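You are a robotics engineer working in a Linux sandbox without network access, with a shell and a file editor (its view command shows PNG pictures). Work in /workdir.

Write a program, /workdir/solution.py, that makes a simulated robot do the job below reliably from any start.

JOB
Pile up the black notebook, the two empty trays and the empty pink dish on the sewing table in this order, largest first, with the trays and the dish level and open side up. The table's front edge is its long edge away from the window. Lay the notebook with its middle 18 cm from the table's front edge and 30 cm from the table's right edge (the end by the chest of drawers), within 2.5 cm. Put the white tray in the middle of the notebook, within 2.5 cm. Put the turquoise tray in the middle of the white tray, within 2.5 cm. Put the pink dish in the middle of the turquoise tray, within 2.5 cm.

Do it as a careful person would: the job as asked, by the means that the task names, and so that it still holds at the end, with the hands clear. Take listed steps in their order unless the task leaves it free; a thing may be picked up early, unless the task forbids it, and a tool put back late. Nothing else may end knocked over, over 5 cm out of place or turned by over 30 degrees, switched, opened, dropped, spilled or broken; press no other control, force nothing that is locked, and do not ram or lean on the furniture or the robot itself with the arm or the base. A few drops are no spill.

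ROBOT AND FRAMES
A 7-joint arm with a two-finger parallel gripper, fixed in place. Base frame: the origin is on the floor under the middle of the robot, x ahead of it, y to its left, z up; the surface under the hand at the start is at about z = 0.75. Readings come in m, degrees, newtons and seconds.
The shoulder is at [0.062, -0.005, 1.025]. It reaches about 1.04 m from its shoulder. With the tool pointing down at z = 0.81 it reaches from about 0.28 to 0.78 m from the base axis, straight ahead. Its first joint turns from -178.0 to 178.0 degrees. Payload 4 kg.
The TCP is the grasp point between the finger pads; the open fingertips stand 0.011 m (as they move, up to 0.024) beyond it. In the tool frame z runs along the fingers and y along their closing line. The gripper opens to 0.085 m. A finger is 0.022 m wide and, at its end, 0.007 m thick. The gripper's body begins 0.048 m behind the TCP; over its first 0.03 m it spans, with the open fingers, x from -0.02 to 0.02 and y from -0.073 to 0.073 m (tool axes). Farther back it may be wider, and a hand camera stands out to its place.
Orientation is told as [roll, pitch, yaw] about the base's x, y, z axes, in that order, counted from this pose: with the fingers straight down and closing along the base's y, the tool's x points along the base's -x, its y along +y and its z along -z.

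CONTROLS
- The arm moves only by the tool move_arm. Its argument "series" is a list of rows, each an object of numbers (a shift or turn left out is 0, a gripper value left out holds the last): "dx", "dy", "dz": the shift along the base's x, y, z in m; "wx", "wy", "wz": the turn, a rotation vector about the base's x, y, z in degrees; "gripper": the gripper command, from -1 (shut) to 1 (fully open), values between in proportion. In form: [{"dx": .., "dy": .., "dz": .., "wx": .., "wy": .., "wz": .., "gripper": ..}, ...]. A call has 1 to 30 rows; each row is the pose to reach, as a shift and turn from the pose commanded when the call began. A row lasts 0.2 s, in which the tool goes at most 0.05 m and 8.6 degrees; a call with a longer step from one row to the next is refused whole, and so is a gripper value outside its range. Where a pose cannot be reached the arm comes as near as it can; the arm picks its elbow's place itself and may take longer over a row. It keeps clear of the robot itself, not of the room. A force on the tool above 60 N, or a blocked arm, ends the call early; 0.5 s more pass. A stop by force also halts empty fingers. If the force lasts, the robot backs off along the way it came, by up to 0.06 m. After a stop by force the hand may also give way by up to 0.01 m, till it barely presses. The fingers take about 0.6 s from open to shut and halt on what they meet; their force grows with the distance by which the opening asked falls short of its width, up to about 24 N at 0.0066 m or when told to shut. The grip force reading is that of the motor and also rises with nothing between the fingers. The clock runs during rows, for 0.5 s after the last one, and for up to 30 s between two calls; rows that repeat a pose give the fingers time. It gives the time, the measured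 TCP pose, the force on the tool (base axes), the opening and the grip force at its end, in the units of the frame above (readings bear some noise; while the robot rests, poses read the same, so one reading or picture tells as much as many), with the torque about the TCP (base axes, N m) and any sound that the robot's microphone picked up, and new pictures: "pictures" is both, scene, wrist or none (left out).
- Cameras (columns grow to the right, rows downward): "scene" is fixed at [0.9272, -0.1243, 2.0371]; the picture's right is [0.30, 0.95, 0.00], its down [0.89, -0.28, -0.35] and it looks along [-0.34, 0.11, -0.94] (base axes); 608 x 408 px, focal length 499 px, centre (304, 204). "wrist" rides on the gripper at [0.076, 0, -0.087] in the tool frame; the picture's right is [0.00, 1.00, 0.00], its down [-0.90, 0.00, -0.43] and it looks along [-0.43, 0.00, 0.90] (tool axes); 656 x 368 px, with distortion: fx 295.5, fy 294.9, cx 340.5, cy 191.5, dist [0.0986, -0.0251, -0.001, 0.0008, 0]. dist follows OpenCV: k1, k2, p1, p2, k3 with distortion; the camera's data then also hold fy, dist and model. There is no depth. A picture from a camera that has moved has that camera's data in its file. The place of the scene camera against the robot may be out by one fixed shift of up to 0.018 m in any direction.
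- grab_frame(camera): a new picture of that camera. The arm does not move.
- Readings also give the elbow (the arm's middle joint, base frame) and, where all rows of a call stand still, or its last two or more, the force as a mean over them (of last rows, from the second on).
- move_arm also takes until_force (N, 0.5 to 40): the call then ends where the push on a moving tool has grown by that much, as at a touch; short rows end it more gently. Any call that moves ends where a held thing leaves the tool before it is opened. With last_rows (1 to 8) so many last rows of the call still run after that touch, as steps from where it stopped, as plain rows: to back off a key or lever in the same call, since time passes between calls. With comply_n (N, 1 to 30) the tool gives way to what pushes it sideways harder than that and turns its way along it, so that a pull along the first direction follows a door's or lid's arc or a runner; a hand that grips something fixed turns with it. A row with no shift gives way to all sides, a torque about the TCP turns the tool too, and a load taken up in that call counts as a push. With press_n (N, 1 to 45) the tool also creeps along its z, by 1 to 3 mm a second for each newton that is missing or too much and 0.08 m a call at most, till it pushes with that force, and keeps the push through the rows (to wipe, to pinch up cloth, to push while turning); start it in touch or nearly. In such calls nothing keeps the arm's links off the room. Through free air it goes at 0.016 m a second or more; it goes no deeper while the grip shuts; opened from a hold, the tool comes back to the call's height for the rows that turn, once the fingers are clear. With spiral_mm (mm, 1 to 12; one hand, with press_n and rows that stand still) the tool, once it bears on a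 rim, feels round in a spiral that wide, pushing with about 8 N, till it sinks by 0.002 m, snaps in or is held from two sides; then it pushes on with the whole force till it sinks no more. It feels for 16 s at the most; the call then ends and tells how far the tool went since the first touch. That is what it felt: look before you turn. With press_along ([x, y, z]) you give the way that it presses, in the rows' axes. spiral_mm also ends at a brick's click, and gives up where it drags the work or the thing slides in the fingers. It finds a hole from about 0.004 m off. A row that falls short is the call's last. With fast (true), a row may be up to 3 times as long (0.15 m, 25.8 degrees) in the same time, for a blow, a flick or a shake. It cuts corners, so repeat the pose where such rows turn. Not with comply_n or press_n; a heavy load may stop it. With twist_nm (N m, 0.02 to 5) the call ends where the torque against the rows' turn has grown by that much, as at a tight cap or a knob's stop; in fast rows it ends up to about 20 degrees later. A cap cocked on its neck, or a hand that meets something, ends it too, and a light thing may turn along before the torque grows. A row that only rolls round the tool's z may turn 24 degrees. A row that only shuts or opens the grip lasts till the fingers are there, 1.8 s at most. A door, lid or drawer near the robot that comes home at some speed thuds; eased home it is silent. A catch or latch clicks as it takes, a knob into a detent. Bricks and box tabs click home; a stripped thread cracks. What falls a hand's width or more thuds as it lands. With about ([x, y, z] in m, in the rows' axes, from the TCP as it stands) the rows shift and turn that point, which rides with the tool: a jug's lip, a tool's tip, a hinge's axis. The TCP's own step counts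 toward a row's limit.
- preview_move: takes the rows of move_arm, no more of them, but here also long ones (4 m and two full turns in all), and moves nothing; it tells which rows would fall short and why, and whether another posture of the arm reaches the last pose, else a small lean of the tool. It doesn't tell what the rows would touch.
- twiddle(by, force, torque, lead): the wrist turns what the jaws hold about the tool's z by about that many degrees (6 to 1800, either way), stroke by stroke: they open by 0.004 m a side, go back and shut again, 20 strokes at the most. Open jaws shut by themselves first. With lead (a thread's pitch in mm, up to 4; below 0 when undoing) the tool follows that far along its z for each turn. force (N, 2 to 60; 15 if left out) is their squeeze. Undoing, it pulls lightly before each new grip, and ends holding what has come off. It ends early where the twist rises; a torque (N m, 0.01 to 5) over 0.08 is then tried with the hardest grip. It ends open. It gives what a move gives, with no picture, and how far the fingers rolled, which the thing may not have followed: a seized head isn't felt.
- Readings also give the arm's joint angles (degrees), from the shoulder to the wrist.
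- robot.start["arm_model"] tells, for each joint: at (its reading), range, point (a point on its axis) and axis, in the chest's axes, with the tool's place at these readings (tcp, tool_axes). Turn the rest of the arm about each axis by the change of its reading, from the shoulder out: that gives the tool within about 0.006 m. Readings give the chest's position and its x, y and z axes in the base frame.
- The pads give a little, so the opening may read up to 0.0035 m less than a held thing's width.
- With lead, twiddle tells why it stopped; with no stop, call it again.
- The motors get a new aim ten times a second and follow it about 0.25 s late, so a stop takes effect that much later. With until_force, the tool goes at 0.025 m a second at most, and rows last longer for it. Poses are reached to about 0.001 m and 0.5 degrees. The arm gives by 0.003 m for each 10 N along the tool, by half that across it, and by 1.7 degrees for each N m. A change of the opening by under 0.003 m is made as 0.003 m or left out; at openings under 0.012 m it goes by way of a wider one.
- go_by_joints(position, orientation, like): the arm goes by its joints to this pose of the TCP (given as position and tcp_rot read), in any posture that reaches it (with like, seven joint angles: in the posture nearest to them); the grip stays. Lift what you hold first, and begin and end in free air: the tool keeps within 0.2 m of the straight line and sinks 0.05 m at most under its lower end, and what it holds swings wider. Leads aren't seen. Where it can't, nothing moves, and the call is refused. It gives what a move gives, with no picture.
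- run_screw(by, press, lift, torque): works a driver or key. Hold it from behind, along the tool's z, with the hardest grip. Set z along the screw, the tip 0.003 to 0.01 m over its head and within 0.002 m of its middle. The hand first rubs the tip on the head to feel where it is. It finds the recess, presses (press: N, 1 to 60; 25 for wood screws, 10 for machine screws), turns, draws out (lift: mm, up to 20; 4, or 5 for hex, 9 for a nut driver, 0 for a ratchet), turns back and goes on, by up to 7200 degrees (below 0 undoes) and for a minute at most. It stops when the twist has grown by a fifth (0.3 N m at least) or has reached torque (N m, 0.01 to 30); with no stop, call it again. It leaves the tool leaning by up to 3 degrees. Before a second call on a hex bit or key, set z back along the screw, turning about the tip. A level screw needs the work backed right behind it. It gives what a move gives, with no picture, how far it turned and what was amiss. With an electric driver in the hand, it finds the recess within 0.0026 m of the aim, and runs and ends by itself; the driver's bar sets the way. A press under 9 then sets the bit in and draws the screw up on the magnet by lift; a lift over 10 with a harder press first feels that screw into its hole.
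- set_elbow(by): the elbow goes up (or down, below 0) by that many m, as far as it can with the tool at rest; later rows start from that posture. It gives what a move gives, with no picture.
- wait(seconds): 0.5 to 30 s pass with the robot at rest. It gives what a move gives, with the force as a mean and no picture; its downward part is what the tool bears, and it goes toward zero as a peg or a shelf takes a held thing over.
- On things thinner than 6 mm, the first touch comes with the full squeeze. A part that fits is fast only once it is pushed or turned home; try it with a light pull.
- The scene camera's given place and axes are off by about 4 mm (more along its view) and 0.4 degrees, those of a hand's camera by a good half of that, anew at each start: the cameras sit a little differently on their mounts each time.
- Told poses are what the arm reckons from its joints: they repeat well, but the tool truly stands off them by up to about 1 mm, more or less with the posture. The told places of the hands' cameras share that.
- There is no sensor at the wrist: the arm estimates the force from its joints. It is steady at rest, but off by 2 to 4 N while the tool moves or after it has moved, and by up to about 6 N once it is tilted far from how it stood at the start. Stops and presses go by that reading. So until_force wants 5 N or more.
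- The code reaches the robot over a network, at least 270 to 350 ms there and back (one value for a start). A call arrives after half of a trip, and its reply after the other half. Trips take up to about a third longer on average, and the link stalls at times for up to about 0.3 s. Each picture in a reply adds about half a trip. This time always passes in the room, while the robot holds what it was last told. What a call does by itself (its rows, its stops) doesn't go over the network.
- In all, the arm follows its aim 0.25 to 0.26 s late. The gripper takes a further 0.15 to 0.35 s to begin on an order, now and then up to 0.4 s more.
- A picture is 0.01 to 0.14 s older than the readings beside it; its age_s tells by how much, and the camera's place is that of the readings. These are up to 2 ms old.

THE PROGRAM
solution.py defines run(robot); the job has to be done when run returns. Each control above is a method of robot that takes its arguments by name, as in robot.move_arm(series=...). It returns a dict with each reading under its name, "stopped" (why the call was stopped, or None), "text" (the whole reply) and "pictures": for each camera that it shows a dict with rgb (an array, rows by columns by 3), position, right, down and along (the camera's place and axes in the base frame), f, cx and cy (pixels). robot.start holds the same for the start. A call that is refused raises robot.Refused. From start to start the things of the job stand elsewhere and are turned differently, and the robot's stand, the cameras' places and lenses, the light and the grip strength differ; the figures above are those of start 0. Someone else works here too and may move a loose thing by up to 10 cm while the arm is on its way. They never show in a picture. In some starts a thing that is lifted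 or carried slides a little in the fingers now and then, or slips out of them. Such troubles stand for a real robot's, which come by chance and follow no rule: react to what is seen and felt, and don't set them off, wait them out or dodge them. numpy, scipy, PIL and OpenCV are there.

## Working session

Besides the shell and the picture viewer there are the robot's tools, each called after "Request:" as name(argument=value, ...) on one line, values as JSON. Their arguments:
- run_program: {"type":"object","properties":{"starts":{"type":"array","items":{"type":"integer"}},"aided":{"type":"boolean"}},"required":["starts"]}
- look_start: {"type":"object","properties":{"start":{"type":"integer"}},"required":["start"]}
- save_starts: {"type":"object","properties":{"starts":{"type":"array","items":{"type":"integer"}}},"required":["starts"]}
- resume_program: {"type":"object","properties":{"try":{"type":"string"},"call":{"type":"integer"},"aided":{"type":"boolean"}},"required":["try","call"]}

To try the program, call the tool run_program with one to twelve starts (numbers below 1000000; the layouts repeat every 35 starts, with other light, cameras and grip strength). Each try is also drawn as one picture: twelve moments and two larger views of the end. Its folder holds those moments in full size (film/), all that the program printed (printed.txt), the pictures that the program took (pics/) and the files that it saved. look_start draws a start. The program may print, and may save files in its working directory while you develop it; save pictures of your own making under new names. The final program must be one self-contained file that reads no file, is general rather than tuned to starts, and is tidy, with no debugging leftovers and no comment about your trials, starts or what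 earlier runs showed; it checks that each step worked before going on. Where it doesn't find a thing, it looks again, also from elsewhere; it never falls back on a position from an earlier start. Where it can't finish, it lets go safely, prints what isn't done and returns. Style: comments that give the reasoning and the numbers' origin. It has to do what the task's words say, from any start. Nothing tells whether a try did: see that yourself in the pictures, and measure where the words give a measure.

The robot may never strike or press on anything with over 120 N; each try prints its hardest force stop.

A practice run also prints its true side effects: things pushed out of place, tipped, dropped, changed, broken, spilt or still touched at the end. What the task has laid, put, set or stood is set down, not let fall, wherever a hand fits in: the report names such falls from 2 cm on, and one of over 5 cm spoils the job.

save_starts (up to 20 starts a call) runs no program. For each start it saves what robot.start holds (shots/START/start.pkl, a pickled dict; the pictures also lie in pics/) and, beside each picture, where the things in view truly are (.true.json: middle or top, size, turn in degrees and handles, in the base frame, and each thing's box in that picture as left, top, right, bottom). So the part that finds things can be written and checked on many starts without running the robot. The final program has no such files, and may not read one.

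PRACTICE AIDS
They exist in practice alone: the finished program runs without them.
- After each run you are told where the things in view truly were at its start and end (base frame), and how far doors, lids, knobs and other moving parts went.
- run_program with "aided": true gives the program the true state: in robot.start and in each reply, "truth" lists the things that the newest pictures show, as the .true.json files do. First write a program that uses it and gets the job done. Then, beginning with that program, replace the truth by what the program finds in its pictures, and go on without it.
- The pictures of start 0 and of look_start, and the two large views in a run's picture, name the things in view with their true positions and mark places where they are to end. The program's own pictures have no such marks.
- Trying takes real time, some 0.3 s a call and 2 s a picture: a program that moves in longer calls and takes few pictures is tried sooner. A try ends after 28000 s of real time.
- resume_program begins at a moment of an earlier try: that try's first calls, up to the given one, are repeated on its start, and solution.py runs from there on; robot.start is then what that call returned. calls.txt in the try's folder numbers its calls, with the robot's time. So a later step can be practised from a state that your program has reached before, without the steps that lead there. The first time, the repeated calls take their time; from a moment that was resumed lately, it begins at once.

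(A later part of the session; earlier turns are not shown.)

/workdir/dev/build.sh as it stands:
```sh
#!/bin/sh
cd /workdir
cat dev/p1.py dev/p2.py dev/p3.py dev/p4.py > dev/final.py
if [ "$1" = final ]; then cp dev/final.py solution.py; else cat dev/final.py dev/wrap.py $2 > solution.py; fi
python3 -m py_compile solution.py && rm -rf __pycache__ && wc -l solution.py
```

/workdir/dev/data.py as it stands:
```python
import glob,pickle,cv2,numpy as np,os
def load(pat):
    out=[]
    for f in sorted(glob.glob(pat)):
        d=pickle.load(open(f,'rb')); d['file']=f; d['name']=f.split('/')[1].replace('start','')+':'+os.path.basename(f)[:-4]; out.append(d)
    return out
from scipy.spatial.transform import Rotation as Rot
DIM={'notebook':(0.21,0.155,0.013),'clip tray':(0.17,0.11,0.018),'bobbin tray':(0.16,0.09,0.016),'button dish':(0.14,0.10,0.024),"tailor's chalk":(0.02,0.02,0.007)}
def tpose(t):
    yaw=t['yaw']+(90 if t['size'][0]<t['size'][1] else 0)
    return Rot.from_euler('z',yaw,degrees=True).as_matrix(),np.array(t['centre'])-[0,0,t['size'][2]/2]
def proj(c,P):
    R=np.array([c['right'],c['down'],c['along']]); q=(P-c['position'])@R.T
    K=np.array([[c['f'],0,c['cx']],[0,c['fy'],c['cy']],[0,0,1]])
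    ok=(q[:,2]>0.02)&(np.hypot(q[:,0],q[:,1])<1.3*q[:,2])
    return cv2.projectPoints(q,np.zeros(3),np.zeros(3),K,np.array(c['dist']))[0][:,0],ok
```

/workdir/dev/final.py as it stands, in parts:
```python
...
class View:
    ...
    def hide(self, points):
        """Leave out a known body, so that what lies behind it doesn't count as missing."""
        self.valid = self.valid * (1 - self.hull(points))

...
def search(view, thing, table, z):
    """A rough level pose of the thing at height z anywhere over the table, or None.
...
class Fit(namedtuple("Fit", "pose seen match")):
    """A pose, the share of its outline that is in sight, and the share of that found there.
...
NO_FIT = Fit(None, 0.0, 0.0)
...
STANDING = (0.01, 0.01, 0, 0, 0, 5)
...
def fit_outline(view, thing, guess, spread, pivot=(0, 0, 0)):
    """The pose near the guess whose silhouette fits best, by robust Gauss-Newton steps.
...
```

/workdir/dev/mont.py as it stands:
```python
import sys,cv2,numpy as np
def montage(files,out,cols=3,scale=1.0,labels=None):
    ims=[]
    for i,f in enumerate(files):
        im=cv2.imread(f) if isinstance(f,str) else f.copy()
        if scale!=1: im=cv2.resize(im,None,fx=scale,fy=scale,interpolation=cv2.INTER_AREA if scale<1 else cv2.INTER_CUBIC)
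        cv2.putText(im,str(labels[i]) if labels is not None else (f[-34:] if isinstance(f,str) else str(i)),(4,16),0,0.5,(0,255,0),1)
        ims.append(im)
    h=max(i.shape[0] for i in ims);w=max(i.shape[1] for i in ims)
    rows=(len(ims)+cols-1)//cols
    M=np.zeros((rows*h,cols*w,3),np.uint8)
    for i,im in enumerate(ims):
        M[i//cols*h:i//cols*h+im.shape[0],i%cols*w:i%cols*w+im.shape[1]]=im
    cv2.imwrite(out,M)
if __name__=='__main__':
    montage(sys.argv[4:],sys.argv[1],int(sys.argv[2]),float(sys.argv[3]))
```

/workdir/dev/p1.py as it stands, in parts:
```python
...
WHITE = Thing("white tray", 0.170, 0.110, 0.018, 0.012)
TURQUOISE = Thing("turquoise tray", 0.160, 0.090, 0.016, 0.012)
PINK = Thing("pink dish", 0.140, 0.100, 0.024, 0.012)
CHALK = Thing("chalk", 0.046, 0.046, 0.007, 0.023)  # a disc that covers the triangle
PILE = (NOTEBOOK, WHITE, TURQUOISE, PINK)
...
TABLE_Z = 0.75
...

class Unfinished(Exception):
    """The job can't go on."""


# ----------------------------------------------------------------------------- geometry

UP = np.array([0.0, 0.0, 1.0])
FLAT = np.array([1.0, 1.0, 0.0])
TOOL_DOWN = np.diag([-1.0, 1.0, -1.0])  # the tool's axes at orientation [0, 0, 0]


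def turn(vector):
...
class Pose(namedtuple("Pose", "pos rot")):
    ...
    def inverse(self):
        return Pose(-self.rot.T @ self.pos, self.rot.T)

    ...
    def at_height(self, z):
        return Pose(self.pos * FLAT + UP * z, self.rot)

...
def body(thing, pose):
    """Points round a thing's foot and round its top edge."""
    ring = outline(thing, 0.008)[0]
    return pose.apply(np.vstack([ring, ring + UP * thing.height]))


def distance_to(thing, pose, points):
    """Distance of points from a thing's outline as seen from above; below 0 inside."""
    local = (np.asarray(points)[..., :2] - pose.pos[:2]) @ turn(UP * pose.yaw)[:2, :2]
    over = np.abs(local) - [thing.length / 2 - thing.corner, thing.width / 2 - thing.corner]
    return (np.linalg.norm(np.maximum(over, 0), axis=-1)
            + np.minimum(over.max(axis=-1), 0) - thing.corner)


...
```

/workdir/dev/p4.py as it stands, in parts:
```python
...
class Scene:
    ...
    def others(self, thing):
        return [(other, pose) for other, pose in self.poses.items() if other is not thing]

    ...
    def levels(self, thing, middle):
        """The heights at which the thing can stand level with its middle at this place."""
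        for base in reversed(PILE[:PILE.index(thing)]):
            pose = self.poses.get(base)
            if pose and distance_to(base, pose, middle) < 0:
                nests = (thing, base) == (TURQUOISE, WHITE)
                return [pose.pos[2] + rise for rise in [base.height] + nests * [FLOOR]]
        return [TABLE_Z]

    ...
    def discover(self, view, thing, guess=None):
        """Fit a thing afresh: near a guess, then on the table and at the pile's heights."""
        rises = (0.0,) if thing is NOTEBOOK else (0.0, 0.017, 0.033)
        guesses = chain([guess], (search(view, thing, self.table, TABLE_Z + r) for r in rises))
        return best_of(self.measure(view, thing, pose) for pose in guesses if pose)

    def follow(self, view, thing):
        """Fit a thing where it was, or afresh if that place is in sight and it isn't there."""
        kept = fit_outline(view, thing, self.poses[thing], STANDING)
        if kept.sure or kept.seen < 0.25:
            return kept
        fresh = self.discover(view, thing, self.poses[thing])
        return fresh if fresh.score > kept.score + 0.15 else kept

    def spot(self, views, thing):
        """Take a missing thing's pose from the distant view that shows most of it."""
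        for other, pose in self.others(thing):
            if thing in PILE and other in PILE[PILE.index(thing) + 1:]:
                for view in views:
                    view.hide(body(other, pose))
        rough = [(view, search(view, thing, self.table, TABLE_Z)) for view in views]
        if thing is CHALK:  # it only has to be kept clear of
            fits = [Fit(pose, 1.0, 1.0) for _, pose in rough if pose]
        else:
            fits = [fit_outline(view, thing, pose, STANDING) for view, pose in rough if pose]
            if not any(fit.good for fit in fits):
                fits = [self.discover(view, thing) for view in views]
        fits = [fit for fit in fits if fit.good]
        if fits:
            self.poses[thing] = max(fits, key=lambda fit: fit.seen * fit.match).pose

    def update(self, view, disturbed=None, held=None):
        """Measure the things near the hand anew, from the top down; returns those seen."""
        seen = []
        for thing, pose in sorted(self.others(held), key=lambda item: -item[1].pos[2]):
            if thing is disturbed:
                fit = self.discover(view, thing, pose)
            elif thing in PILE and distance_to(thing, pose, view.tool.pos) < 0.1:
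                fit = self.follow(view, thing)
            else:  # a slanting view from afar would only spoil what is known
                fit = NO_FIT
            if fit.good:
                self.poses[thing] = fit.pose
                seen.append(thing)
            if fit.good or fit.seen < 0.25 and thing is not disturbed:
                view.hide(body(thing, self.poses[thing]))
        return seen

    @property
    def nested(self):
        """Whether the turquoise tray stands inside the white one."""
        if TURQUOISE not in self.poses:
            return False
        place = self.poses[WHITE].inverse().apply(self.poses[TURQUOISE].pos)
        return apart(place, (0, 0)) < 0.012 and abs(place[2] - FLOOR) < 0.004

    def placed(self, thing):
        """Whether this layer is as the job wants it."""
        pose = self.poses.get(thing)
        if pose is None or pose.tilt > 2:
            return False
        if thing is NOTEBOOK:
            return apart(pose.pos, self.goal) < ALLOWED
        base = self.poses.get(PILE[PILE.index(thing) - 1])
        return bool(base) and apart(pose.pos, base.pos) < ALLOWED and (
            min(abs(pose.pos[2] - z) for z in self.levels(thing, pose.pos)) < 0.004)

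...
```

```bash
cd /workdir && wc -l runs/010_start6/log.txt && cut -c1-150 runs/010_start6/log.txt | sed -n 1,330p
```

```text
260 runs/010_start6/log.txt
joints [-8.4, 7.6, 5.4, 75.4, -0.8, 97.0, -76.4]
SURVEY 
 pic #4 t10 [420.5 200.7 1169.0] yaw 90 [-0.1 0.0 0.0] w85.2
 pic #6 t13 [419.3 -80.3 1170.4] yaw 90 [0.0 -0.0 0.0] w85.2
 pic #8 t16 [420.2 -360.4 1169.8] yaw 90 [0.1 0.1 -0.0] w85.2
 pic #10 t25 [692.6 -77.2 930.7] yaw 180 [0.4 -0.2 0.0] w85.2
 pic #12 t29 [691.4 -77.3 930.0] yaw 90 [0.3 0.3 -0.0] w85.2
CAMERA [1.8 1.6 1.7] table [332.1 -359.0 750.0] 0.11 chalk [624.1 85.0 750.0]
LOCATE notebook 
 pic #14 t34 [488.0 339.0 929.9] yaw 90 [-0.2 0.1 0.0] w85.2
     *no [485.6 338.7 750.0] y-0.0 t0.0 ERR[-0.4 -1.3 0.5] y-0.0 t0 s1.00 m0.99
SLIDE_NOTEBOOK 
   #16 t39 8 {'until_force': 6} [485.3 338.5 773.2] [-0.1 0.0 89.9] F [-1.5 -0.1 1.4] w85.2 stopped in row 8: the force on the tool changed by as much
 pic #17 t39 [485.3 338.5 773.2] yaw 90 [-0.0 -0.1 0.0] w85.2
     *no [484.5 338.8 750.0] y0.0 t0.0 ERR[-1.5 -1.2 0.5] y0.0 t0 s0.44 m0.80
     no [484.5 338.8 750.0] y0.0 t0.0 ERR[-1.5 -1.2 0.5] y0.0 t0 s0.44 m0.80
   #18 t41 2 {'press_n': 10} [485.6 338.6 773.1] [-0.1 -0.1 89.9] F [-3.8 -2.0 9.3] w85.6 
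   #19 t42 2 {'press_n': 10} [455.4 339.2 772.5] [-0.7 -0.2 89.8] F [3.4 0.3 7.4] w85.9 
   TRUE MOVE notebook [0.486, 0.34, 0.756] [0.459, 0.341, 0.756]
 pic #20 t42 [455.4 339.2 772.5] yaw 90 [0.2 -0.7 0.0] w85.9
     no [457.5 339.5 750.0] y0.0 t0.0 ERR[-1.5 -1.5 0.5] y0.0 t0 s0.47 m0.81
   #21 t47 16 {'press_n': 10} [447.5 -58.0 772.9] [-0.5 -0.1 90.0] F [-1.0 5.2 8.3] w86.4 
   TRUE MOVE notebook [0.459, 0.341, 0.756] [0.451, -0.056, 0.756]
 pic #22 t47 [447.5 -58.0 772.9] yaw 90 [0.1 -0.5 0.0] w86.4
     no [449.6 -57.8 750.0] y0.1 t0.0 ERR[-1.4 -1.8 0.5] y0.1 t0 s0.46 m0.87
   #23 t49 3 {'press_n': 10} [506.8 -60.7 772.9] [0.4 0.0 89.9] F [-4.4 -0.1 9.8] w85.9 
   TRUE MOVE notebook [0.451, -0.056, 0.756] [0.507, -0.059, 0.756]
 pic #24 t49 [506.8 -60.7 772.9] yaw 90 [0.0 0.4 -0.0] w85.9
     no [506.5 -60.3 750.0] y-0.0 t0.0 ERR[-0.5 -1.3 0.5] y-0.0 t0 s0.47 m0.85
   #25 t51 1 {'press_n': 10} [512.9 -59.9 772.8] [0.0 0.1 89.9] F [-3.2 -0.6 9.2] w85.9 
   TRUE MOVE notebook [0.507, -0.059, 0.756] [0.514, -0.058, 0.756]
 pic #26 t51 [512.9 -59.9 772.8] yaw 90 [-0.1 0.0 0.0] w85.9
     *no [513.2 -59.5 750.0] y-0.0 t0.0 ERR[-0.8 -1.5 0.5] y-0.0 t0 s0.47 m0.74
     no [513.2 -59.5 750.0] y-0.0 t0.0 ERR[-0.8 -1.5 0.5] y-0.0 t0 s0.47 m0.75
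LOCATE notebook 
 pic #29 t55 [512.7 -59.1 930.1] yaw 90 [-0.0 -0.2 0.0] w85.2
     *no [512.7 -59.9 750.0] y-0.0 t0.0 ERR[-1.3 -1.9 0.5] y-0.0 t0 s1.00 m1.00
LOCATE white tray 
 pic #31 t59 [810.6 -157.6 920.6] yaw 90 [-3.4 -17.1 0.0] w85.2
     *wh [861.0 -171.9 750.0] y89.9 t0.0 ERR[0.0 0.1 0.0] y-0.1 t0 s1.00 m1.00
     tu [689.5 -80.4 750.0] y90.0 t0.0 ERR[0.5 -0.4 0.0] y0.0 t0 s0.62 m1.00
MOVE white tray 
PICK white tray 
   grasp [0.0 58.5 31.4] yaw 90 [-0.0 -12.0 0.0] 0.02 room 51.7
 pic #33 t62 [795.7 -171.8 815.4] yaw 89 [-0.0 -12.2 0.0] w19.6
     wh [860.0 -171.5 750.0] y89.9 t0.0 ERR[-1.0 0.5 0.0] y-0.1 t0 s0.79 m1.00
     tu [689.1 -80.6 750.0] y90.0 t0.0 ERR[0.1 -0.6 0.0] y-0.0 t0 s0.19 m1.00
   #34 t65 9 {'until_force': 8} [801.1 -171.2 781.8] [-12.2 -0.1 90.0] F [-1.4 -0.4 1.0] w19.6 
DELIVER white tray 
CARRY white tray 
   #36 t68 4 {} [801.1 -170.9 816.9] [-11.9 0.2 90.0] F [-0.6 1.2 -1.0] w0.0 stopped in row 4: the held thing left the tool; the commande
     LOST
LOCATE white tray 
 pic #40 t73 [805.8 -159.4 921.5] yaw 90 [-3.5 -17.8 0.0] w85.2
     *wh [860.1 -171.3 750.0] y89.9 t0.0 ERR[0.1 0.7 0.0] y-0.1 t0 s1.00 m1.00
     tu [689.1 -80.1 750.0] y90.1 t0.0 ERR[0.1 -0.1 0.0] y0.1 t0 s0.60 m1.00
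LOCATE white tray 
 pic #42 t75 [805.2 -160.9 921.1] yaw 90 [-3.5 -17.8 0.0] w85.2
     *wh [860.1 -171.7 750.0] y90.0 t0.0 ERR[0.1 0.3 0.0] y-0.0 t0 s1.00 m1.00
     tu [689.2 -80.5 750.0] y90.0 t0.0 ERR[0.2 -0.5 0.0] y0.0 t0 s0.59 m1.00
MOVE white tray 
PICK white tray 
   grasp [0.0 58.5 31.4] yaw 90 [-0.0 -12.0 0.0] 0.02 room 51.0
 pic #44 t78 [794.6 -171.4 815.3] yaw 90 [-0.2 -11.7 0.0] w19.6
     wh [859.1 -171.0 750.0] y89.9 t0.0 ERR[-0.9 1.0 0.0] y-0.1 t0 s0.79 m1.00
     tu [689.0 -80.6 750.0] y89.9 t0.0 ERR[-0.0 -0.6 0.0] y-0.1 t0 s0.20 m1.00
   #45 t81 9 {'until_force': 8} [800.7 -171.5 781.2] [-12.1 -0.1 89.7] F [-1.1 -0.1 1.6] w19.6 
DELIVER white tray 
CARRY white tray 
 pic #48 t84 [800.9 -171.3 815.8] yaw 90 [0.0 -12.1 0.0] w2.9
     tu [689.3 -80.4 750.0] y89.8 t0.0 ERR[0.3 -0.4 0.0] y-0.2 t0 s0.22 m1.00
     HELD wh [858.4 -170.5 795.3] y89.9 t12.0 ERR[-1.4 1.5 0.1] y-0.1 t12 in tool [-1.2 -51.9 32.1] [-0.1 0.4 0.0]
 pic #50 t87 [687.7 -160.4 816.5] yaw 119 [0.2 -7.8 0.0] w2.9
     HELD wh [735.5 -134.2 783.3] y119.4 t3.7 ERR[-3.0 0.1 2.2] y0.4 t5 in tool [-1.6 -50.1 39.5] [-5.2 -0.3 0.0]
 pic #52 t88 [687.7 -159.9 823.7] yaw 119 [0.2 -7.8 0.0] w2.9
     HELD wh [735.4 -134.1 790.4] y119.3 t3.7 ERR[-3.1 0.3 2.3] y0.3 t4 in tool [-1.5 -49.9 39.6] [-5.3 -0.2 0.0]
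   #53 t90 7 {} [635.9 -152.2 823.9] [-5.3 3.2 134.8] F [0.1 -0.9 1.2] w0.0 stopped in row 4: the held thing left the tool; the commande
     LOST
LOCATE white tray 
   TRUE MOVE clip tray [0.738, -0.134, 0.797] [0.725, -0.118, 0.775]
 pic #57 t96 [673.7 -114.6 929.3] yaw 90 [-0.1 0.1 0.0] w85.2
     no [514.3 -62.4 750.0] y0.1 t0.0 ERR[0.3 -4.4 0.5] y0.1 t0 s0.81 m0.97
     *wh [724.0 -117.6 766.1] y128.4 t1.6 ERR[-1.3 0.3 0.1] y0.4 t0 s1.00 m1.00
     tu [688.1 -79.9 750.0] y90.0 t0.0 ERR[-0.9 0.1 0.0] y-0.0 t0 s0.51 m1.00
 pic #59 t98 [718.0 -117.2 947.4] yaw 90 [-0.3 -1.9 0.0] w85.2
     *wh [724.8 -117.0 766.3] y128.5 t0.6 ERR[-0.2 1.0 0.3] y0.5 t0 s1.00 m1.00
     no [515.0 -61.6 750.0] y0.1 t0.0 ERR[1.0 -3.6 0.5] y0.1 t0 s0.61 m1.00
     tu [688.6 -79.4 750.0] y90.0 t0.0 ERR[-0.4 0.6 0.0] y-0.0 t0 s0.53 m0.98
LOCATE white tray 
 pic #61 t100 [718.5 -115.8 945.3] yaw 90 [-0.3 -1.8 0.0] w85.2
     *wh [724.8 -117.4 765.9] y128.5 t0.5 ERR[-0.3 0.6 -0.1] y0.5 t0 s1.00 m1.00
     no [514.9 -62.3 750.0] y0.1 t0.0 ERR[0.9 -4.3 0.5] y0.1 t0 s0.58 m1.00
     tu [688.5 -79.9 750.0] y90.0 t0.0 ERR[-0.5 0.1 0.0] y-0.0 t0 s0.53 m0.98
MOVE white tray 
PICK white tray 
   grasp [0.0 53.5 29.6] yaw 129 [0.2 -0.4 0.0] 0.02 room 205.3
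 pic #63 t103 [682.3 -151.4 830.1] yaw 129 [0.5 -0.8 0.0] w19.9
     wh [723.6 -117.5 765.9] y128.6 t0.5 ERR[-1.4 0.5 -0.1] y0.6 t0 s0.70 m1.00
   #64 t106 8 {'until_force': 8} [681.8 -150.4 794.6] [-0.4 0.1 128.6] F [-0.8 -0.4 1.2] w19.9 
DELIVER white tray 
CARRY white tray 
 pic #67 t109 [681.6 -150.4 813.5] yaw 129 [0.2 -0.4 0.0] w2.9
     HELD wh [723.3 -118.0 784.4] y128.6 t0.1 ERR[-1.7 0.0 0.4] y-0.4 t0 in tool [0.6 -52.7 29.5] [-0.3 -0.2 0.0]
 pic #69 t112 [560.5 -133.0 813.2] yaw 161 [0.2 -0.2 0.0] w2.9
     HELD wh [577.6 -82.8 780.3] y161.1 t2.1 ERR[-1.2 -0.5 2.2] y0.1 t1 in tool [-0.1 -52.9 33.1] [-2.3 -0.7 0.0]
 pic #71 t113 [560.3 -132.7 819.5] yaw 161 [0.1 -0.0 0.0] w2.9
     HELD wh [577.5 -82.8 786.2] y161.1 t2.2 ERR[-1.2 -0.6 2.2] y0.1 t1 in tool [0.2 -52.7 33.4] [-2.2 -0.7 0.0]
 pic #73 t116 [494.8 -115.9 815.6] yaw 180 [2.2 -1.0 0.0] w2.9
     HELD wh [495.6 -61.3 784.3] y180.0 t0.6 ERR[-1.5 -0.3 2.3] y-0.0 t2 in tool [0.4 -53.3 33.4] [-2.7 -0.6 0.0]
CARRY white tray 
 pic #75 t118 [514.1 -117.7 808.4] yaw 180 [2.6 -0.5 0.0] w2.9
     HELD wh [514.3 -63.0 777.7] y-180.0 t0.0 ERR[-1.7 -0.0 2.7] y0.0 t2 in tool [0.0 -53.2 33.2] [-2.6 -0.5 0.0]
   #76 t120 11 {'until_force': 6} [514.6 -117.5 797.8] [-2.9 0.7 -179.8] F [-2.4 1.1 2.1] w2.9 stopped in row 6: the force on the tool changed by as m
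 pic #77 t120 [514.6 -117.5 797.8] yaw 180 [2.9 -0.7 0.0] w2.9
     HELD wh [515.0 -63.1 767.1] y-179.9 t0.3 ERR[-1.0 -0.1 2.1] y0.1 t2 in tool [0.2 -52.8 33.4] [-2.6 -0.7 0.0]
LOCATE white tray 
 pic #81 t128 [514.3 -63.1 946.9] yaw 90 [0.5 0.1 -0.0] w85.2
     *wh [515.7 -62.3 763.0] y-179.8 t0.0 ERR[-0.3 -0.3 0.0] y0.2 t0 s1.00 m1.00
     no [513.0 -60.3 750.0] y-0.0 t0.0 ERR[-1.0 -2.3 0.5] y-0.0 t0 s1.00 m1.00
LOCATE turquoise tray 
 pic #83 t131 [687.8 -80.2 929.6] yaw 90 [0.1 -0.1 0.0] w85.2
     wh [516.2 -62.7 763.0] y-179.8 t0.0 ERR[0.2 -0.7 0.0] y0.2 t0 s0.85 m1.00
     no [514.6 -60.8 750.0] y-0.0 t0.0 ERR[0.6 -2.8 0.5] y-0.0 t0 s0.69 m1.00
     *tu [688.5 -79.5 750.0] y90.1 t0.0 ERR[-0.5 0.5 0.0] y0.1 t0 s1.00 m1.00
MOVE turquoise tray 
PICK turquoise tray 
   grasp [0.0 -43.5 29.6] yaw 90 [0.0 -0.0 0.0] 0.02 room 89.4
 pic #85 t133 [733.2 -79.4 815.3] yaw 90 [-0.2 0.1 0.0] w20.4
     tu [688.1 -79.3 750.0] y90.0 t0.0 ERR[-0.9 0.7 0.0] y0.0 t0 s0.82 m1.00
   #86 t136 9 {'until_force': 8} [731.4 -79.2 779.1] [0.1 0.3 90.2] F [-0.5 0.4 1.2] w20.4 
DELIVER turquoise tray 
CARRY turquoise tray 
 pic #89 t140 [731.0 -78.8 820.6] yaw 90 [0.0 -0.3 0.0] w2.9
     HELD tu [686.4 -79.1 791.0] y90.2 t0.3 ERR[-1.7 0.9 0.0] y0.2 t0 in tool [0.2 44.8 29.3] [-0.0 0.0 0.0]
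 pic #91 t143 [653.5 -49.1 820.4] yaw 123 [-0.0 -0.1 0.0] w2.9
     HELD tu [616.3 -72.8 790.9] y122.9 t0.2 ERR[-1.8 0.2 -0.1] y-0.1 t0 in tool [-0.4 44.2 29.4] [-0.0 0.1 0.0]
 pic #93 t146 [564.6 -27.1 821.2] yaw 157 [-0.3 0.1 0.0] w2.9
     wh [515.7 -62.5 763.0] y-179.7 t0.0 ERR[-0.3 -0.5 0.0] y0.3 t0 s0.22 m1.00
     no [513.6 -59.7 750.0] y0.0 t0.0 ERR[-0.4 -1.7 0.5] y0.0 t0 s0.33 m0.86
     HELD tu [546.6 -66.8 788.3] y156.7 t0.6 ERR[-1.4 0.1 0.3] y-0.3 t0 in tool [-0.9 43.4 33.1] [0.8 -0.3 0.0]
 pic #95 t148 [496.1 -18.5 823.0] yaw 180 [-0.7 -0.3 0.0] w2.9
     wh [515.7 -61.8 763.0] y-179.9 t0.0 ERR[-0.3 0.2 0.0] y0.1 t0 s0.18 m1.00
     no [513.6 -57.6 750.0] y-1.3 t0.0 ERR[-0.4 0.4 0.5] y-1.3 t0 s0.19 m0.48
     HELD tu [496.2 -61.8 790.2] y-179.8 t0.3 ERR[-0.8 0.2 0.2] y0.2 t0 in tool [-0.1 42.9 33.3] [0.4 -0.2 0.0]
CARRY turquoise tray 
 pic #97 t150 [516.2 -22.1 817.3] yaw 180 [-0.5 0.1 0.0] w2.9
     wh [515.2 -62.0 763.0] y-179.8 t0.0 ERR[-0.8 -0.0 0.0] y0.2 t0 s0.33 m1.00
     no [513.6 -57.8 750.0] y-1.1 t0.0 ERR[-0.4 0.2 0.5] y-1.1 t0 s0.19 m0.82
     HELD tu [516.0 -65.7 784.8] y-179.9 t0.3 ERR[-1.0 0.3 -0.2] y0.1 t0 in tool [-0.2 43.3 32.9] [0.3 -0.1 0.0]
 pic #99 t152 [515.3 -22.6 818.5] yaw 181 [-0.2 -0.4 0.0] w2.9
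     wh [515.1 -62.2 763.0] y-179.7 t0.0 ERR[-0.9 -0.2 0.0] y0.3 t0 s0.35 m1.00
     no [513.6 -58.1 750.0] y-1.0 t0.0 ERR[-0.4 -0.1 0.5] y-1.0 t0 s0.20 m0.78
     HELD tu [515.6 -64.8 779.1] y-179.4 t3.5 ERR[-1.4 -0.3 0.1] y-0.4 t4 in tool [-0.5 42.0 39.6] [3.7 -0.4 0.0]
 pic #101 t153 [514.7 -22.8 827.3] yaw 181 [-0.2 -0.4 0.0] w3.2
     wh [515.3 -61.9 763.0] y-179.7 t0.0 ERR[-0.7 0.1 0.0] y0.3 t0 s0.35 m1.00
     no [513.6 -57.9 750.0] y-1.1 t0.0 ERR[-0.4 0.1 0.5] y-1.1 t0 s0.20 m0.92
     HELD tu [515.3 -64.5 787.7] y-179.3 t4.0 ERR[-0.7 -0.1 -0.3] y-0.3 t4 in tool [-0.1 41.6 39.7] [4.2 -0.3 0.0]
 pic #103 t155 [515.1 -21.7 821.2] yaw 180 [-4.4 -0.5 0.0] w3.2
     wh [515.2 -62.2 763.0] y-179.7 t0.0 ERR[-0.8 -0.2 0.0] y0.3 t0 s0.34 m1.00
     no [513.6 -58.0 750.0] y-1.1 t0.0 ERR[-0.4 0.0 0.5] y-1.1 t0 s0.20 m0.83
     HELD tu [515.2 -66.2 785.3] y-179.8 t0.3 ERR[-0.9 -0.1 0.3] y0.2 t0 in tool [-0.3 41.6 39.2] [4.1 -0.3 0.0]
   #104 t158 14 {'until_force': 6} [515.1 -21.5 803.2] [4.3 0.3 -179.9] F [-0.2 0.1 1.8] w2.9 stopped in row 9: the force on the tool changed by as mu
 pic #105 t158 [515.1 -21.5 803.2] yaw 180 [-4.3 -0.3 0.0] w2.9
     wh [515.2 -62.8 763.0] y-179.6 t0.0 ERR[-0.8 -0.8 0.0] y0.4 t0 s0.54 m1.00
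     no [513.6 -58.3 750.0] y-1.1 t0.0 ERR[-0.4 -0.3 0.5] y-1.1 t0 s0.19 m0.85
     HELD tu [515.2 -66.7 767.2] y-179.9 t0.3 ERR[-0.8 0.3 0.2] y0.1 t0 in tool [-0.2 42.4 39.3] [4.1 -0.5 0.0]
LOCATE turquoise tray 
 pic #109 t166 [515.0 -66.8 947.2] yaw 90 [0.1 -0.2 0.0] w85.2
     *tu [516.1 -65.2 767.0] y179.8 t0.0 ERR[0.1 0.8 0.0] y-0.2 t0 s1.00 m1.00
     wh [515.6 -60.7 763.0] y-179.8 t0.0 ERR[-0.4 0.3 0.0] y0.2 t0 s0.94 m0.98
     no [513.0 -60.4 750.0] y-0.0 t0.0 ERR[-1.0 -2.4 0.5] y-0.0 t0 s1.00 m1.00
LOCATE pink dish 
 pic #111 t169 [395.6 -269.8 929.9] yaw 90 [-0.1 0.2 0.0] w85.2
     *pi [394.2 -271.7 750.0] y-0.0 t0.0 ERR[-0.8 0.3 0.0] y-0.0 t0 s1.00 m1.00
MOVE pink dish 
PICK pink dish 
   grasp [0.0 48.5 29.6] yaw 180 [0.0 -0.0 0.0] 0.02 room 65.1
 pic #113 t173 [394.5 -221.9 814.3] yaw 180 [-0.0 0.2 0.0] w20.4
     no [512.7 -57.1 750.0] y-0.1 t0.0 ERR[-1.3 0.9 0.5] y-0.1 t0 s0.21 m1.00
     pi [394.5 -272.3 750.0] y0.1 t0.0 ERR[-0.5 -0.3 0.0] y0.1 t0 s0.69 m0.99
   #114 t176 9 {'until_force': 8} [395.0 -224.2 779.4] [-0.3 0.2 180.0] F [0.1 0.8 2.1] w20.4 
DELIVER pink dish 
CARRY pink dish 
 pic #117 t180 [395.1 -224.3 823.4] yaw 180 [0.3 -0.2 0.0] w2.9
     no [512.6 -57.0 750.0] y-0.1 t0.0 ERR[-1.4 1.0 0.5] y-0.1 t0 s0.22 m1.00
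     HELD pi [394.1 -272.5 793.1] y0.1 t0.2 ERR[-0.9 -0.5 0.1] y0.1 t0 in tool [-1.1 48.3 30.0] [-0.1 -0.3 0.0]
 pic #119 t182 [466.5 -148.7 823.0] yaw 147 [-0.1 0.1 0.0] w2.9
     *tu [521.2 -54.7 757.3] y0.4 t3.9 ERR[5.3 10.8 -9.7] y0.4 t0 s0.53 m0.90
     tu [521.2 -54.7 757.3] y0.4 t3.9 ERR[5.3 10.8 -9.7] y0.4 t0 s0.53 m0.90
     wh [514.8 -61.2 763.0] y-179.9 t0.0 ERR[-1.2 -0.2 0.0] y0.1 t0 s0.43 m1.00
     no [513.1 -65.1 750.0] y3.3 t0.0 ERR[-0.9 -7.1 0.5] y3.3 t0 s0.17 m0.67
     HELD pi [439.0 -189.3 786.3] y-32.7 t1.0 ERR[-1.1 -0.5 0.3] y0.3 t0 in tool [-1.0 49.0 36.7] [1.1 -0.1 0.0]
 pic #121 t186 [527.6 -87.6 826.7] yaw 116 [2.0 1.2 -0.0] w2.9
     wh [515.2 -60.9 763.0] y-180.0 t0.0 ERR[-0.8 0.1 0.0] y0.0 t0 s0.33 m1.00
     no [512.2 -61.4 750.0] y0.1 t0.0 ERR[-1.8 -3.4 0.5] y0.1 t0 s0.31 m1.00
     HELD pi [482.7 -106.9 784.1] y-63.5 t2.1 ERR[-0.4 -0.3 1.1] y0.5 t2 in tool [-0.8 48.7 42.9] [1.4 0.5 -0.0]
 pic #123 t187 [528.0 -87.4 837.0] yaw 116 [1.9 1.1 -0.0] w2.9
     wh [515.3 -60.7 763.0] y180.0 t0.0 ERR[-0.7 0.3 0.0] y-0.0 t0 s0.34 m1.00
     no [512.3 -61.2 750.0] y0.0 t0.0 ERR[-1.7 -3.2 0.5] y0.0 t0 s0.31 m1.00
     HELD pi [483.0 -107.3 793.7] y-63.5 t2.0 ERR[-1.0 -0.7 0.7] y0.5 t2 in tool [-0.5 49.1 43.5] [1.0 0.4 -0.0]
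 pic #125 t190 [571.0 -39.2 833.4] yaw 90 [4.2 1.5 -0.0] w2.9
     wh [515.5 -61.0 763.0] y-179.9 t0.0 ERR[-0.5 -0.0 0.0] y0.1 t0 s0.58 m1.00
     no [512.6 -61.8 750.0] y0.1 t0.0 ERR[-1.4 -3.8 0.5] y0.1 t0 s0.22 m1.00
     HELD pi [521.1 -36.2 791.5] y-89.9 t3.9 ERR[-0.8 -1.0 0.5] y0.1 t4 in tool [-0.0 48.8 43.3] [1.0 0.3 -0.0]
CARRY pink dish 
 pic #127 t194 [564.2 -84.1 834.8] yaw 121 [2.7 1.3 -0.0] w2.9
     wh [515.7 -60.7 763.0] y-179.9 t0.0 ERR[-0.3 0.3 0.0] y0.1 t0 s0.21 m1.00
     no [512.5 -60.6 750.0] y-0.0 t0.0 ERR[-1.5 -2.6 0.5] y-0.0 t0 s0.31 m1.00
     HELD pi [521.5 -106.2 791.1] y-58.6 t3.1 ERR[-0.4 0.1 0.0] y0.4 t3 in tool [-1.1 48.2 43.6] [0.9 0.2 -0.0]
 pic #129 t196 [545.2 -134.7 835.0] yaw 153 [0.7 0.4 -0.0] w2.9
     wh [515.7 -60.7 763.0] y-180.0 t0.0 ERR[-0.3 0.3 0.0] y0.0 t0 s0.44 m0.97
     no [512.1 -61.8 750.0] y0.1 t0.0 ERR[-1.9 -3.8 0.5] y0.1 t0 s0.31 m0.88
     HELD pi [522.2 -176.8 791.8] y-26.7 t1.7 ERR[-0.9 -0.1 -0.3] y0.3 t2 in tool [-1.0 48.2 42.9] [1.3 0.3 -0.0]
 pic #131 t199 [523.4 -189.6 833.4] yaw 180 [-1.3 -0.0 0.0] w2.9
     wh [514.9 -61.5 763.0] y-179.8 t0.0 ERR[-1.1 -0.5 0.0] y0.2 t0 s0.54 m0.89
     no [511.2 -66.8 750.0] y2.9 t0.0 ERR[-2.8 -8.8 0.5] y2.9 t0 s0.23 m0.71
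     HELD pi [522.6 -238.6 790.8] y-0.0 t0.2 ERR[-0.4 0.3 -0.2] y-0.0 t0 in tool [-0.8 48.1 43.7] [1.5 0.1 -0.0]
CARRY pink dish 
   #132 t204 16 {'until_force': 6} [523.1 -189.3 792.5] [1.3 -0.2 180.0] F [-0.3 1.8 2.5] w2.9 stopped in row 16: the force on the tool changed by as 
 pic #133 t204 [523.1 -189.3 792.5] yaw 180 [-1.3 0.2 0.0] w2.9
     wh [515.0 -61.8 763.0] y-179.8 t0.0 ERR[-1.0 -0.8 0.0] y0.2 t0 s0.22 m1.00
     no [502.7 -67.8 750.0] y-0.1 t0.0 ERR[-11.3 -9.8 0.5] y-0.1 t0 s0.23 m0.68
     HELD pi [522.4 -238.2 750.0] y-0.0 t0.2 ERR[-0.6 -0.1 0.0] y-0.0 t0 in tool [-0.6 47.9 43.6] [1.2 0.1 -0.0]
LOCATE pink dish 
 pic #137 t211 [522.7 -238.5 930.3] yaw 90 [0.1 0.0 -0.0] w85.2
     *pi [522.2 -237.9 750.0] y0.1 t0.0 ERR[-0.8 0.1 0.0] y0.1 t0 s1.00 m1.00
LOCATE turquoise tray 
 pic #139 t214 [521.0 -53.6 937.1] yaw 90 [0.0 -0.0 0.0] w85.2
     wh [515.5 -60.7 763.0] y-179.9 t0.0 ERR[-0.5 0.3 0.0] y0.1 t0 s1.00 m0.96
     *turquoise tray none s0.00 m0.00
     no [513.0 -59.9 750.0] y-0.0 t0.0 ERR[-1.0 -1.9 0.5] y-0.0 t0 s1.00 m1.00
SURVEY 
 pic #141 t217 [419.7 199.8 1170.4] yaw 90 [0.1 -0.1 0.0] w85.2
 pic #143 t220 [420.1 -80.9 1169.1] yaw 90 [0.1 0.1 -0.0] w85.2
 pic #145 t224 [420.3 -360.0 1170.1] yaw 90 [0.0 0.1 -0.0] w85.2
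 pic #147 t228 [522.6 -49.8 929.8] yaw 90 [-0.1 0.1 0.0] w85.2
     wh [515.8 -60.7 763.0] y-179.9 t0.0 ERR[-0.2 0.3 0.0] y0.1 t0 s1.00 m1.00
     no [513.2 -59.9 750.0] y-0.0 t0.0 ERR[-0.8 -1.9 0.5] y-0.0 t0 s1.00 m1.00
     *turquoise tray none s0.00 m0.00
SURVEY 
 pic #149 t232 [420.0 199.5 1170.7] yaw 90 [0.0 -0.2 0.0] w85.2
 pic #151 t235 [420.0 -80.5 1169.7] yaw 90 [0.0 0.2 -0.0] w85.2
 pic #153 t238 [420.2 -359.9 1169.8] yaw 90 [0.0 -0.0 0.0] w85.2
 pic #155 t243 [522.7 -49.3 929.9] yaw 90 [-0.1 -0.1 0.0] w85.2
     wh [515.5 -60.7 763.0] y-179.9 t0.0 ERR[-0.5 0.3 0.0] y0.1 t0 s1.00 m0.97
     no [512.9 -60.0 750.0] y-0.1 t0.0 ERR[-1.1 -2.0 0.5] y-0.1 t0 s1.00 m0.99
     *turquoise tray none s0.00 m0.00
SURVEY 
 pic #157 t246 [419.4 200.0 1170.6] yaw 90 [0.0 -0.3 0.0] w85.2
 pic #159 t250 [420.5 -81.0 1170.3] yaw 90 [0.1 0.2 -0.0] w85.2
 pic #161 t253 [420.0 -359.7 1169.3] yaw 90 [-0.0 0.2 0.0] w85.2
 pic #163 t257 [522.8 -49.6 930.0] yaw 90 [-0.1 -0.1 0.0] w85.2
     wh [515.7 -60.8 763.0] y-180.0 t0.0 ERR[-0.3 0.2 0.0] y0.0 t0 s1.00 m1.00
     no [513.1 -60.1 750.0] y0.0 t0.0 ERR[-0.9 -2.1 0.5] y0.0 t0 s1.00 m1.00
     *turquoise tray none s0.00 m0.00
SURVEY 
 pic #165 t261 [420.0 199.2 1170.5] yaw 90 [-0.0 -0.2 0.0] w85.2
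 pic #167 t264 [419.8 -79.8 1169.4] yaw 90 [-0.0 -0.1 0.0] w85.2
 pic #169 t267 [420.2 -360.1 1169.7] yaw 90 [0.1 0.1 -0.0] w85.2
cpu 16.404967495999998
```

```bash
cd /workdir && cat dev/vt.py dev/z.py && python3 dev/z.py 010_start6 119:tu 119:wh
```

```text
import sys,time,pickle,glob; sys.path.insert(0,'dev')
from data import load,tpose
from mont import montage
exec(''.join(open(f'dev/p{i}.py').read() for i in (1,2,3,4)))
NAME={NOTEBOOK:'notebook',WHITE:'clip tray',TURQUOISE:'bobbin tray',PINK:'button dish',CHALK:"tailor's chalk"}
BYNAME={t.name:t for t in NAME}
def true(d,th):
    R,t=tpose(d['truth'][NAME[th]]); return Pose(t,R)
def mk(d,cast,e=np.zeros(3)): return View(d['pic'],Pose(d['p'],d['R']),d['w'],cast,e)
def draw(v,fits={},member=None):
    im=np.clip(v.rgb[...,::-1],0,255).astype('u1').copy()
    if member is not None: im=(im*0.5+v.member[member][...,None]*[0,127,0]).astype('u1')
    cs,_=cv2.findContours(v.valid.astype('u1'),cv2.RETR_LIST,cv2.CHAIN_APPROX_NONE); cv2.drawContours(im,cs,-1,(0,255,255),1)
    for th,p in fits.items():
        if th is CHALK: continue
        pts,n,e,f=find_edges(v,th,p,3)
        for q,ee,ff in zip(v.project(p.apply(pts)),e,f):
            cv2.circle(im,tuple(int(round(a*8)) for a in q),10,(0,200,0) if ff and np.linalg.norm(q-ee)<1.5 else (0,0,255),-1,cv2.LINE_AA,3)
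    return im
def err(p,q): return np.r_[(p.pos-q.pos)*1000,half_turn(p.yaw-q.yaw),p.tilt]
def shots(run):
    S=pickle.load(open(f'runs/{run}/shots.pkl','rb'))
    F=sorted(glob.glob(f"runs/{run}/pics/*_wrist.png"))[1:]
    for d,f in zip(S,F):
        d['pic']=dict(d['cam'],rgb=cv2.imread(f)[...,::-1].copy())
    return S
def scene_of(d,S=None):
    sc=Scene(); sc.cast=d['cast']; sc.camera_error=d['e']; sc.table=d['table'] and Pose(*d['table'])
    if S and sc.cast is None: sc.cast=S[-1]['cast']; sc.table=S[-1]['table'] and Pose(*S[-1]['table'])
    sc.poses={BYNAME[k]:Pose(*p) for k,p in d['poses'].items()}
    return sc,sc.view((d['pic'],Pose(d['p'],d['R']),d['w']))
np.set_printoptions(precision=1,suppress=True,linewidth=200)
exec(open('dev/vt.py').read())
# z.py run n:thing[:m] ...   zoomed edges (green = model at true or stored pose, red = found)
run=sys.argv[1]; S=shots(run); ims=[];L=[]
for a in sys.argv[2:]:
    n,t,*o=a.split(':'); i=[k for k,d in enumerate(S) if d['n']==int(n)][0]; d=S[i]; sc,v=scene_of(d,S)
    th=[x for x in PILE if x.name.startswith(t)][0]
    p=true(d,th) if NAME[th] in d['truth'] else Pose(*S[min(i+1,len(S)-1)]['poses'][th.name])
    px=v.project(body(th,p)); x0,y0=np.maximum(px.min(0)-20,0).astype(int); x1,y1=np.minimum(px.max(0)+20,[656,368]).astype(int)
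    K=min(900/(x1-x0),640/(y1-y0))
    src=np.clip(v.rgb[...,::-1],0,255) if not o else np.dstack([v.member[th]*255,v.member[th]*255,v.valid*60+v.member[th]*195])
    im=cv2.warpAffine(src.astype('u1'),np.array([[K,0,-x0*K],[0,K,-y0*K]]),(int((x1-x0)*K),int((y1-y0)*K)),flags=cv2.INTER_CUBIC)
    pts,nn,e,f=find_edges(v,th,p,8)
    for q,ee,ff in zip(v.project(p.apply(pts)),e,f):
        cv2.circle(im,tuple(int(round(a*8)) for a in (q-[x0,y0])*K),10,(0,200,0),-1,cv2.LINE_AA,3)
        if ff: cv2.circle(im,tuple(int(round(a*8)) for a in (ee-[x0,y0])*K),10,(0,0,255),-1,cv2.LINE_AA,3)
    ims.append(im);L.append(a)
montage(ims,'dev/m1.png',2,1,L)
```

View /workdir/dev/m1.png

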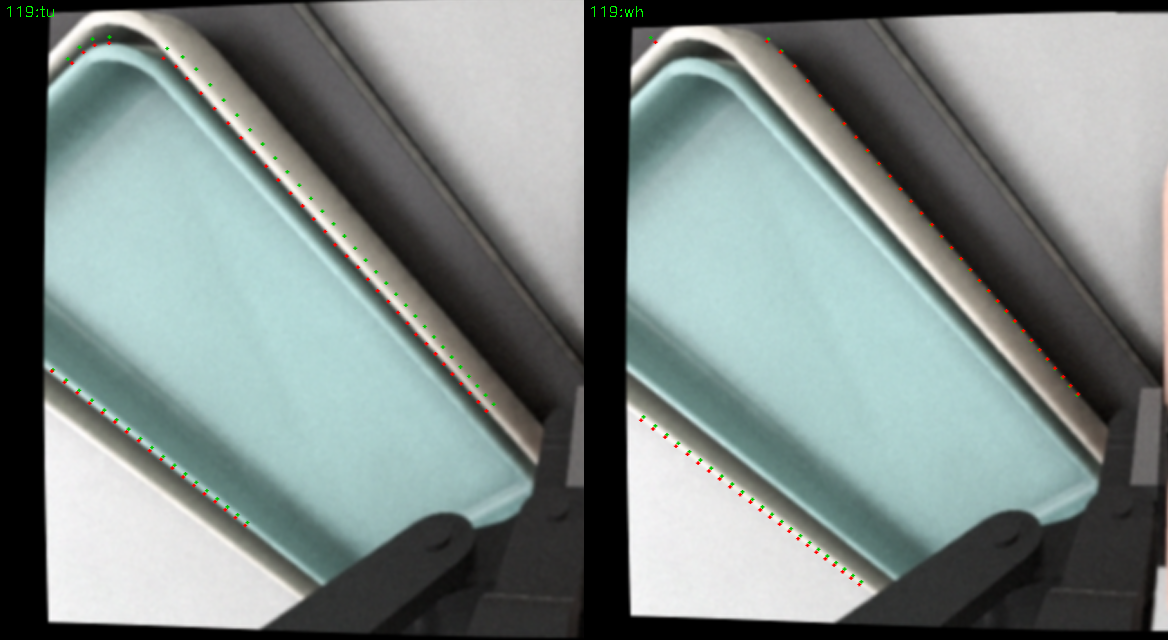

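```bash
cd /workdir && python3 - <<'E'
s=open('dev/p4.py').read()
def rep(a,b):
    global s
    assert s.count(a)==1,(s.count(a),a)
    s=s.replace(a,b)
rep('''        fresh = self.discover(view, thing, self.poses[thing])
        return fresh if fresh.score > kept.score + 0.15 else kept
''','''        # A tilted pose can be bent to almost any part of an outline, so it doesn't count.
        fresh = self.discover(view, thing, self.poses[thing])
        return fresh if fresh.score > kept.score + 0.15 and fresh.pose.tilt < 0.01 else kept
''')
rep('''        for other, pose in self.others(thing):
            if thing in PILE and other in PILE[PILE.index(thing) + 1:]:
                for view in views:
                    view.hide(body(other, pose))
        rough = [(view, search(view, thing, self.table, TABLE_Z)) for view in views]
        if thing is CHALK:  # it only has to be kept clear of
            fits = [Fit(pose, 1.0, 1.0) for _, pose in rough if pose]
        else:
            fits = [fit_outline(view, thing, pose, STANDING) for view, pose in rough if pose]
            if not any(fit.good for fit in fits):
                fits = [self.discover(view, thing) for view in views]
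        fits = [fit for fit in fits if fit.good]
        if fits:
            self.poses[thing] = max(fits, key=lambda fit: fit.seen * fit.match).pose
''','''        if thing is CHALK:  # it only has to be kept clear of, so a rough place will do
            pose = next(filter(None, (search(v, thing, self.table, TABLE_Z) for v in views)), None)
            if pose:
                self.poses[thing] = pose
            return
        for other, pose in self.others(thing):
            if other in layers_over(thing):
                for view in views:
                    view.hide(body(other, pose))
        rough = [(view, search(view, thing, self.table, TABLE_Z)) for view in views]
        fits = [fit_outline(view, thing, pose, STANDING) for view, pose in rough if pose]
        if not any(fit.good for fit in fits):
            fits = [self.discover(view, thing) for view in views]
        fits = [fit for fit in fits if fit.good]
        if fits:
            pose = max(fits, key=lambda fit: fit.seen * fit.match).pose
            # From afar its height is vague; it is on top of whatever layer lies there.
            self.poses[thing] = pose.at_height(self.levels(thing, pose.pos)[0])
''')
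rep('''        seen = []
        for thing, pose in sorted(self.others(held), key=lambda item: -item[1].pos[2]):
            if thing is disturbed:
                fit = self.discover(view, thing, pose)
            elif thing in PILE and distance_to(thing, pose, view.tool.pos) < 0.1:
                fit = self.follow(view, thing)
            else:  # a slanting view from afar would only spoil what is known
                fit = NO_FIT
            if fit.good:
                self.poses[thing] = fit.pose
                seen.append(thing)
            if fit.good or fit.seen < 0.25 and thing is not disturbed:
                view.hide(body(thing, self.poses[thing]))
        return seen
''','''        seen = []
        # From a carrying hand's height, the white tray's wall hides a nested tray's foot.
        # That tray is then taken to stay as it is in the white one.
        seat = held is PINK and self.nested and self.poses[WHITE].inverse() @ self.poses[TURQUOISE]
        for thing, pose in sorted(self.others(held), key=lambda item: -item[1].pos[2]):
            # A slanting view from afar would only spoil what is known.
            near = thing in PILE and distance_to(thing, pose, view.tool.pos) < 0.1
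            if thing is disturbed:
                fit = self.discover(view, thing, pose)
            elif near and not (seat and thing is TURQUOISE):
                fit = self.follow(view, thing)
            else:
                fit = NO_FIT
            if fit.good:
                self.poses[thing] = fit.pose
                seen.append(thing)
            if fit.good or fit.seen < 0.25 and thing is not disturbed:
                view.hide(body(thing, self.poses[thing]))
        if seat:
            self.poses[TURQUOISE] = self.poses[WHITE] @ seat
        return seen
''')
rep('''        if TURQUOISE not in self.poses:
            return False''','''        if TURQUOISE not in self.poses or WHITE not in self.poses:
            return False''')
s=s.replace('reversed(PILE[:PILE.index(thing)])','reversed(layers_under(thing))')
s=s.replace('PILE[PILE.index(thing) + 1:]','layers_over(thing)').replace('PILE[:PILE.index(thing)]','layers_under(thing)').replace('PILE[PILE.index(thing) - 1]','layers_under(thing)[-1]')
open('dev/p4.py','w').write(s)
s=open('dev/p1.py').read()
rep('''class Unfinished(Exception):
    """The job can't go on."""
''','''class Unfinished(Exception):
    """The job can't go on."""


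def layers_under(thing):
    return PILE[:PILE.index(thing)]


def layers_over(thing):
    return PILE[PILE.index(thing) + 1:]
''')
open('dev/p1.py','w').write(s)
E
dev/build.sh dev; for s in 12 1; do echo == $s; grep -E "^[A-Z]|TRUE MOVE|LOST" runs/010_start$s/log.txt | cut -c1-90 | tr '\n' ';' | cut -c1-1800; echo; tail -12 runs/010_start$s/log.txt | cut -c1-140; done
```

```text
1218 solution.py
== 12
SURVEY ;CAMERA [-0.3 1.7 8.5] table [232.1 -256.7 750.0] 0.22 chalk [528.1 175.3 750.0];LOCATE notebook ;SLIDE_NOTEBOOK ;   TRUE MOVE notebook [0.35, 0.372, 0.756] [0.352, 0.048, 0.756];   TRUE MOVE notebook [0.352, 0.048, 0.756] [0.406, 0.044, 0.756];   TRUE MOVE notebook [0.406, 0.044, 0.756] [0.414, 0.046, 0.756];LOCATE notebook ;LOCATE white tray ;MOVE white tray ;PICK white tray ;DELIVER white tray ;CARRY white tray ;CARRY white tray ;LOCATE white tray ;LOCATE turquoise tray ;MOVE turquoise tray ;PICK turquoise tray ;DELIVER turquoise tray ;CARRY turquoise tray ;CARRY turquoise tray ;LOCATE turquoise tray ;   TRUE MOVE clip tray [0.416, 0.044, 0.772] [0.416, 0.038, 0.772];   TRUE MOVE bobbin tray [0.416, 0.049, 0.775] [0.416, 0.045, 0.775];LOCATE pink dish ;MOVE pink dish ;PICK pink dish ;DELIVER pink dish ;CARRY pink dish ;CARRY pink dish ;LOCATE pink dish ;

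 pic #101 t147 [466.3 43.2 826.9] yaw 91 [1.0 3.8 -0.0] w3.2
     tu [416.6 44.6 767.0] y-179.2 t0.0 ERR[0.6 -0.4 0.0] y-0.2 t0 s0.18 m1.00
     wh [416.2 37.3 763.0] y0.5 t0.0 ERR[0.2 -0.7 0.0] y0.5 t0 s0.25 m1.00
     no [414.3 43.2 750.0] y0.1 t0.0 ERR[0.3 -2.8 0.5] y0.1 t0 s0.47 m1.00
     HELD pi [416.3 43.5 782.5] y-88.9 t1.5 ERR[0.6 -1.5 -0.5] y0.1 t0 in tool [-0.1 46.9 47.6] [2.3 1.0 -0.0]
LOCATE pink dish 
 pic #105 t152 [416.3 43.2 962.9] yaw 90 [-0.2 0.0 0.0] w85.3
     *pi [416.7 44.3 783.0] y-88.9 t0.0 ERR[0.7 -0.7 0.0] y0.1 t0 s1.00 m1.00
     tu [416.9 44.8 767.0] y-178.9 t0.0 ERR[0.9 -0.2 0.0] y0.1 t0 s0.51 m1.00
     wh [416.4 38.2 763.0] y0.7 t0.0 ERR[0.4 0.2 0.0] y0.7 t0 s0.43 m0.88
     no [415.1 43.8 750.0] y0.1 t0.0 ERR[1.1 -2.2 0.5] y0.1 t0 s0.83 m1.00
cpu 9.277467789
== 1
SURVEY ;CAMERA [0.3 2.1 5.9] table [332.5 -307.0 750.0] 0.12 chalk [628.5 125.0 750.0];LOCATE notebook ;SLIDE_NOTEBOOK ;   TRUE MOVE notebook [0.52, 0.313, 0.756] [0.46, 0.314, 0.756];   TRUE MOVE notebook [0.46, 0.314, 0.756] [0.448, -0.004, 0.756];   TRUE MOVE notebook [0.448, -0.004, 0.756] [0.508, -0.008, 0.756];   TRUE MOVE notebook [0.508, -0.008, 0.756] [0.514, -0.007, 0.756];LOCATE notebook ;LOCATE white tray ;MOVE white tray ;PICK white tray ;DELIVER white tray ;CARRY white tray ;CARRY white tray ;LOCATE white tray ;LOCATE turquoise tray ;MOVE turquoise tray ;PICK turquoise tray ;DELIVER turquoise tray ;CARRY turquoise tray ;CARRY turquoise tray ;LOCATE turquoise tray ;   TRUE MOVE clip tray [0.514, -0.009, 0.772] [0.514, -0.014, 0.772];LOCATE pink dish ;MOVE pink dish ;PICK pink dish ;   TRUE MOVE button dish [0.515, -0.199, 0.762] [0.423, -0.182, 0.762];LOCATE pink dish ;MOVE pink dish ;PICK pink dish ;DELIVER pink dish ;CARRY pink dish ;CARRY pink dish ;LOCATE pink dish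 ;

 pic #96 t165 [563.6 -7.9 815.7] yaw 90 [0.0 0.9 -0.0] w2.7
     tu [514.2 -7.1 767.0] y179.8 t0.0 ERR[0.2 1.9 0.0] y-0.2 t0 s0.17 m1.00
     wh [514.0 -13.6 763.0] y-179.9 t0.0 ERR[-0.0 0.4 0.0] y0.1 t0 s0.20 m1.00
     no [513.6 -8.2 750.0] y-0.0 t0.0 ERR[-0.4 -1.2 0.5] y-0.0 t0 s0.43 m1.00
     HELD pi [514.8 -8.0 784.8] y-90.3 t0.9 ERR[-0.4 0.1 0.8] y-0.3 t1 in tool [0.4 48.3 31.7] [1.8 0.1 -0.0]
LOCATE pink dish 
 pic #100 t171 [514.5 -7.8 965.3] yaw 90 [-0.2 0.3 0.0] w84.8
     *pi [514.1 -6.9 783.0] y-90.4 t0.0 ERR[0.1 1.1 0.0] y-0.4 t0 s1.00 m1.00
     tu [514.3 -7.4 767.0] y-179.9 t0.0 ERR[0.3 1.6 0.0] y0.1 t0 s0.52 m1.00
     wh [514.3 -12.7 763.0] y-179.7 t0.0 ERR[0.3 1.3 0.0] y0.3 t0 s0.57 m1.00
     no [514.1 -8.1 750.0] y-0.1 t0.0 ERR[0.1 -1.1 0.5] y-0.1 t0 s0.83 m1.00
cpu 10.177272347
```

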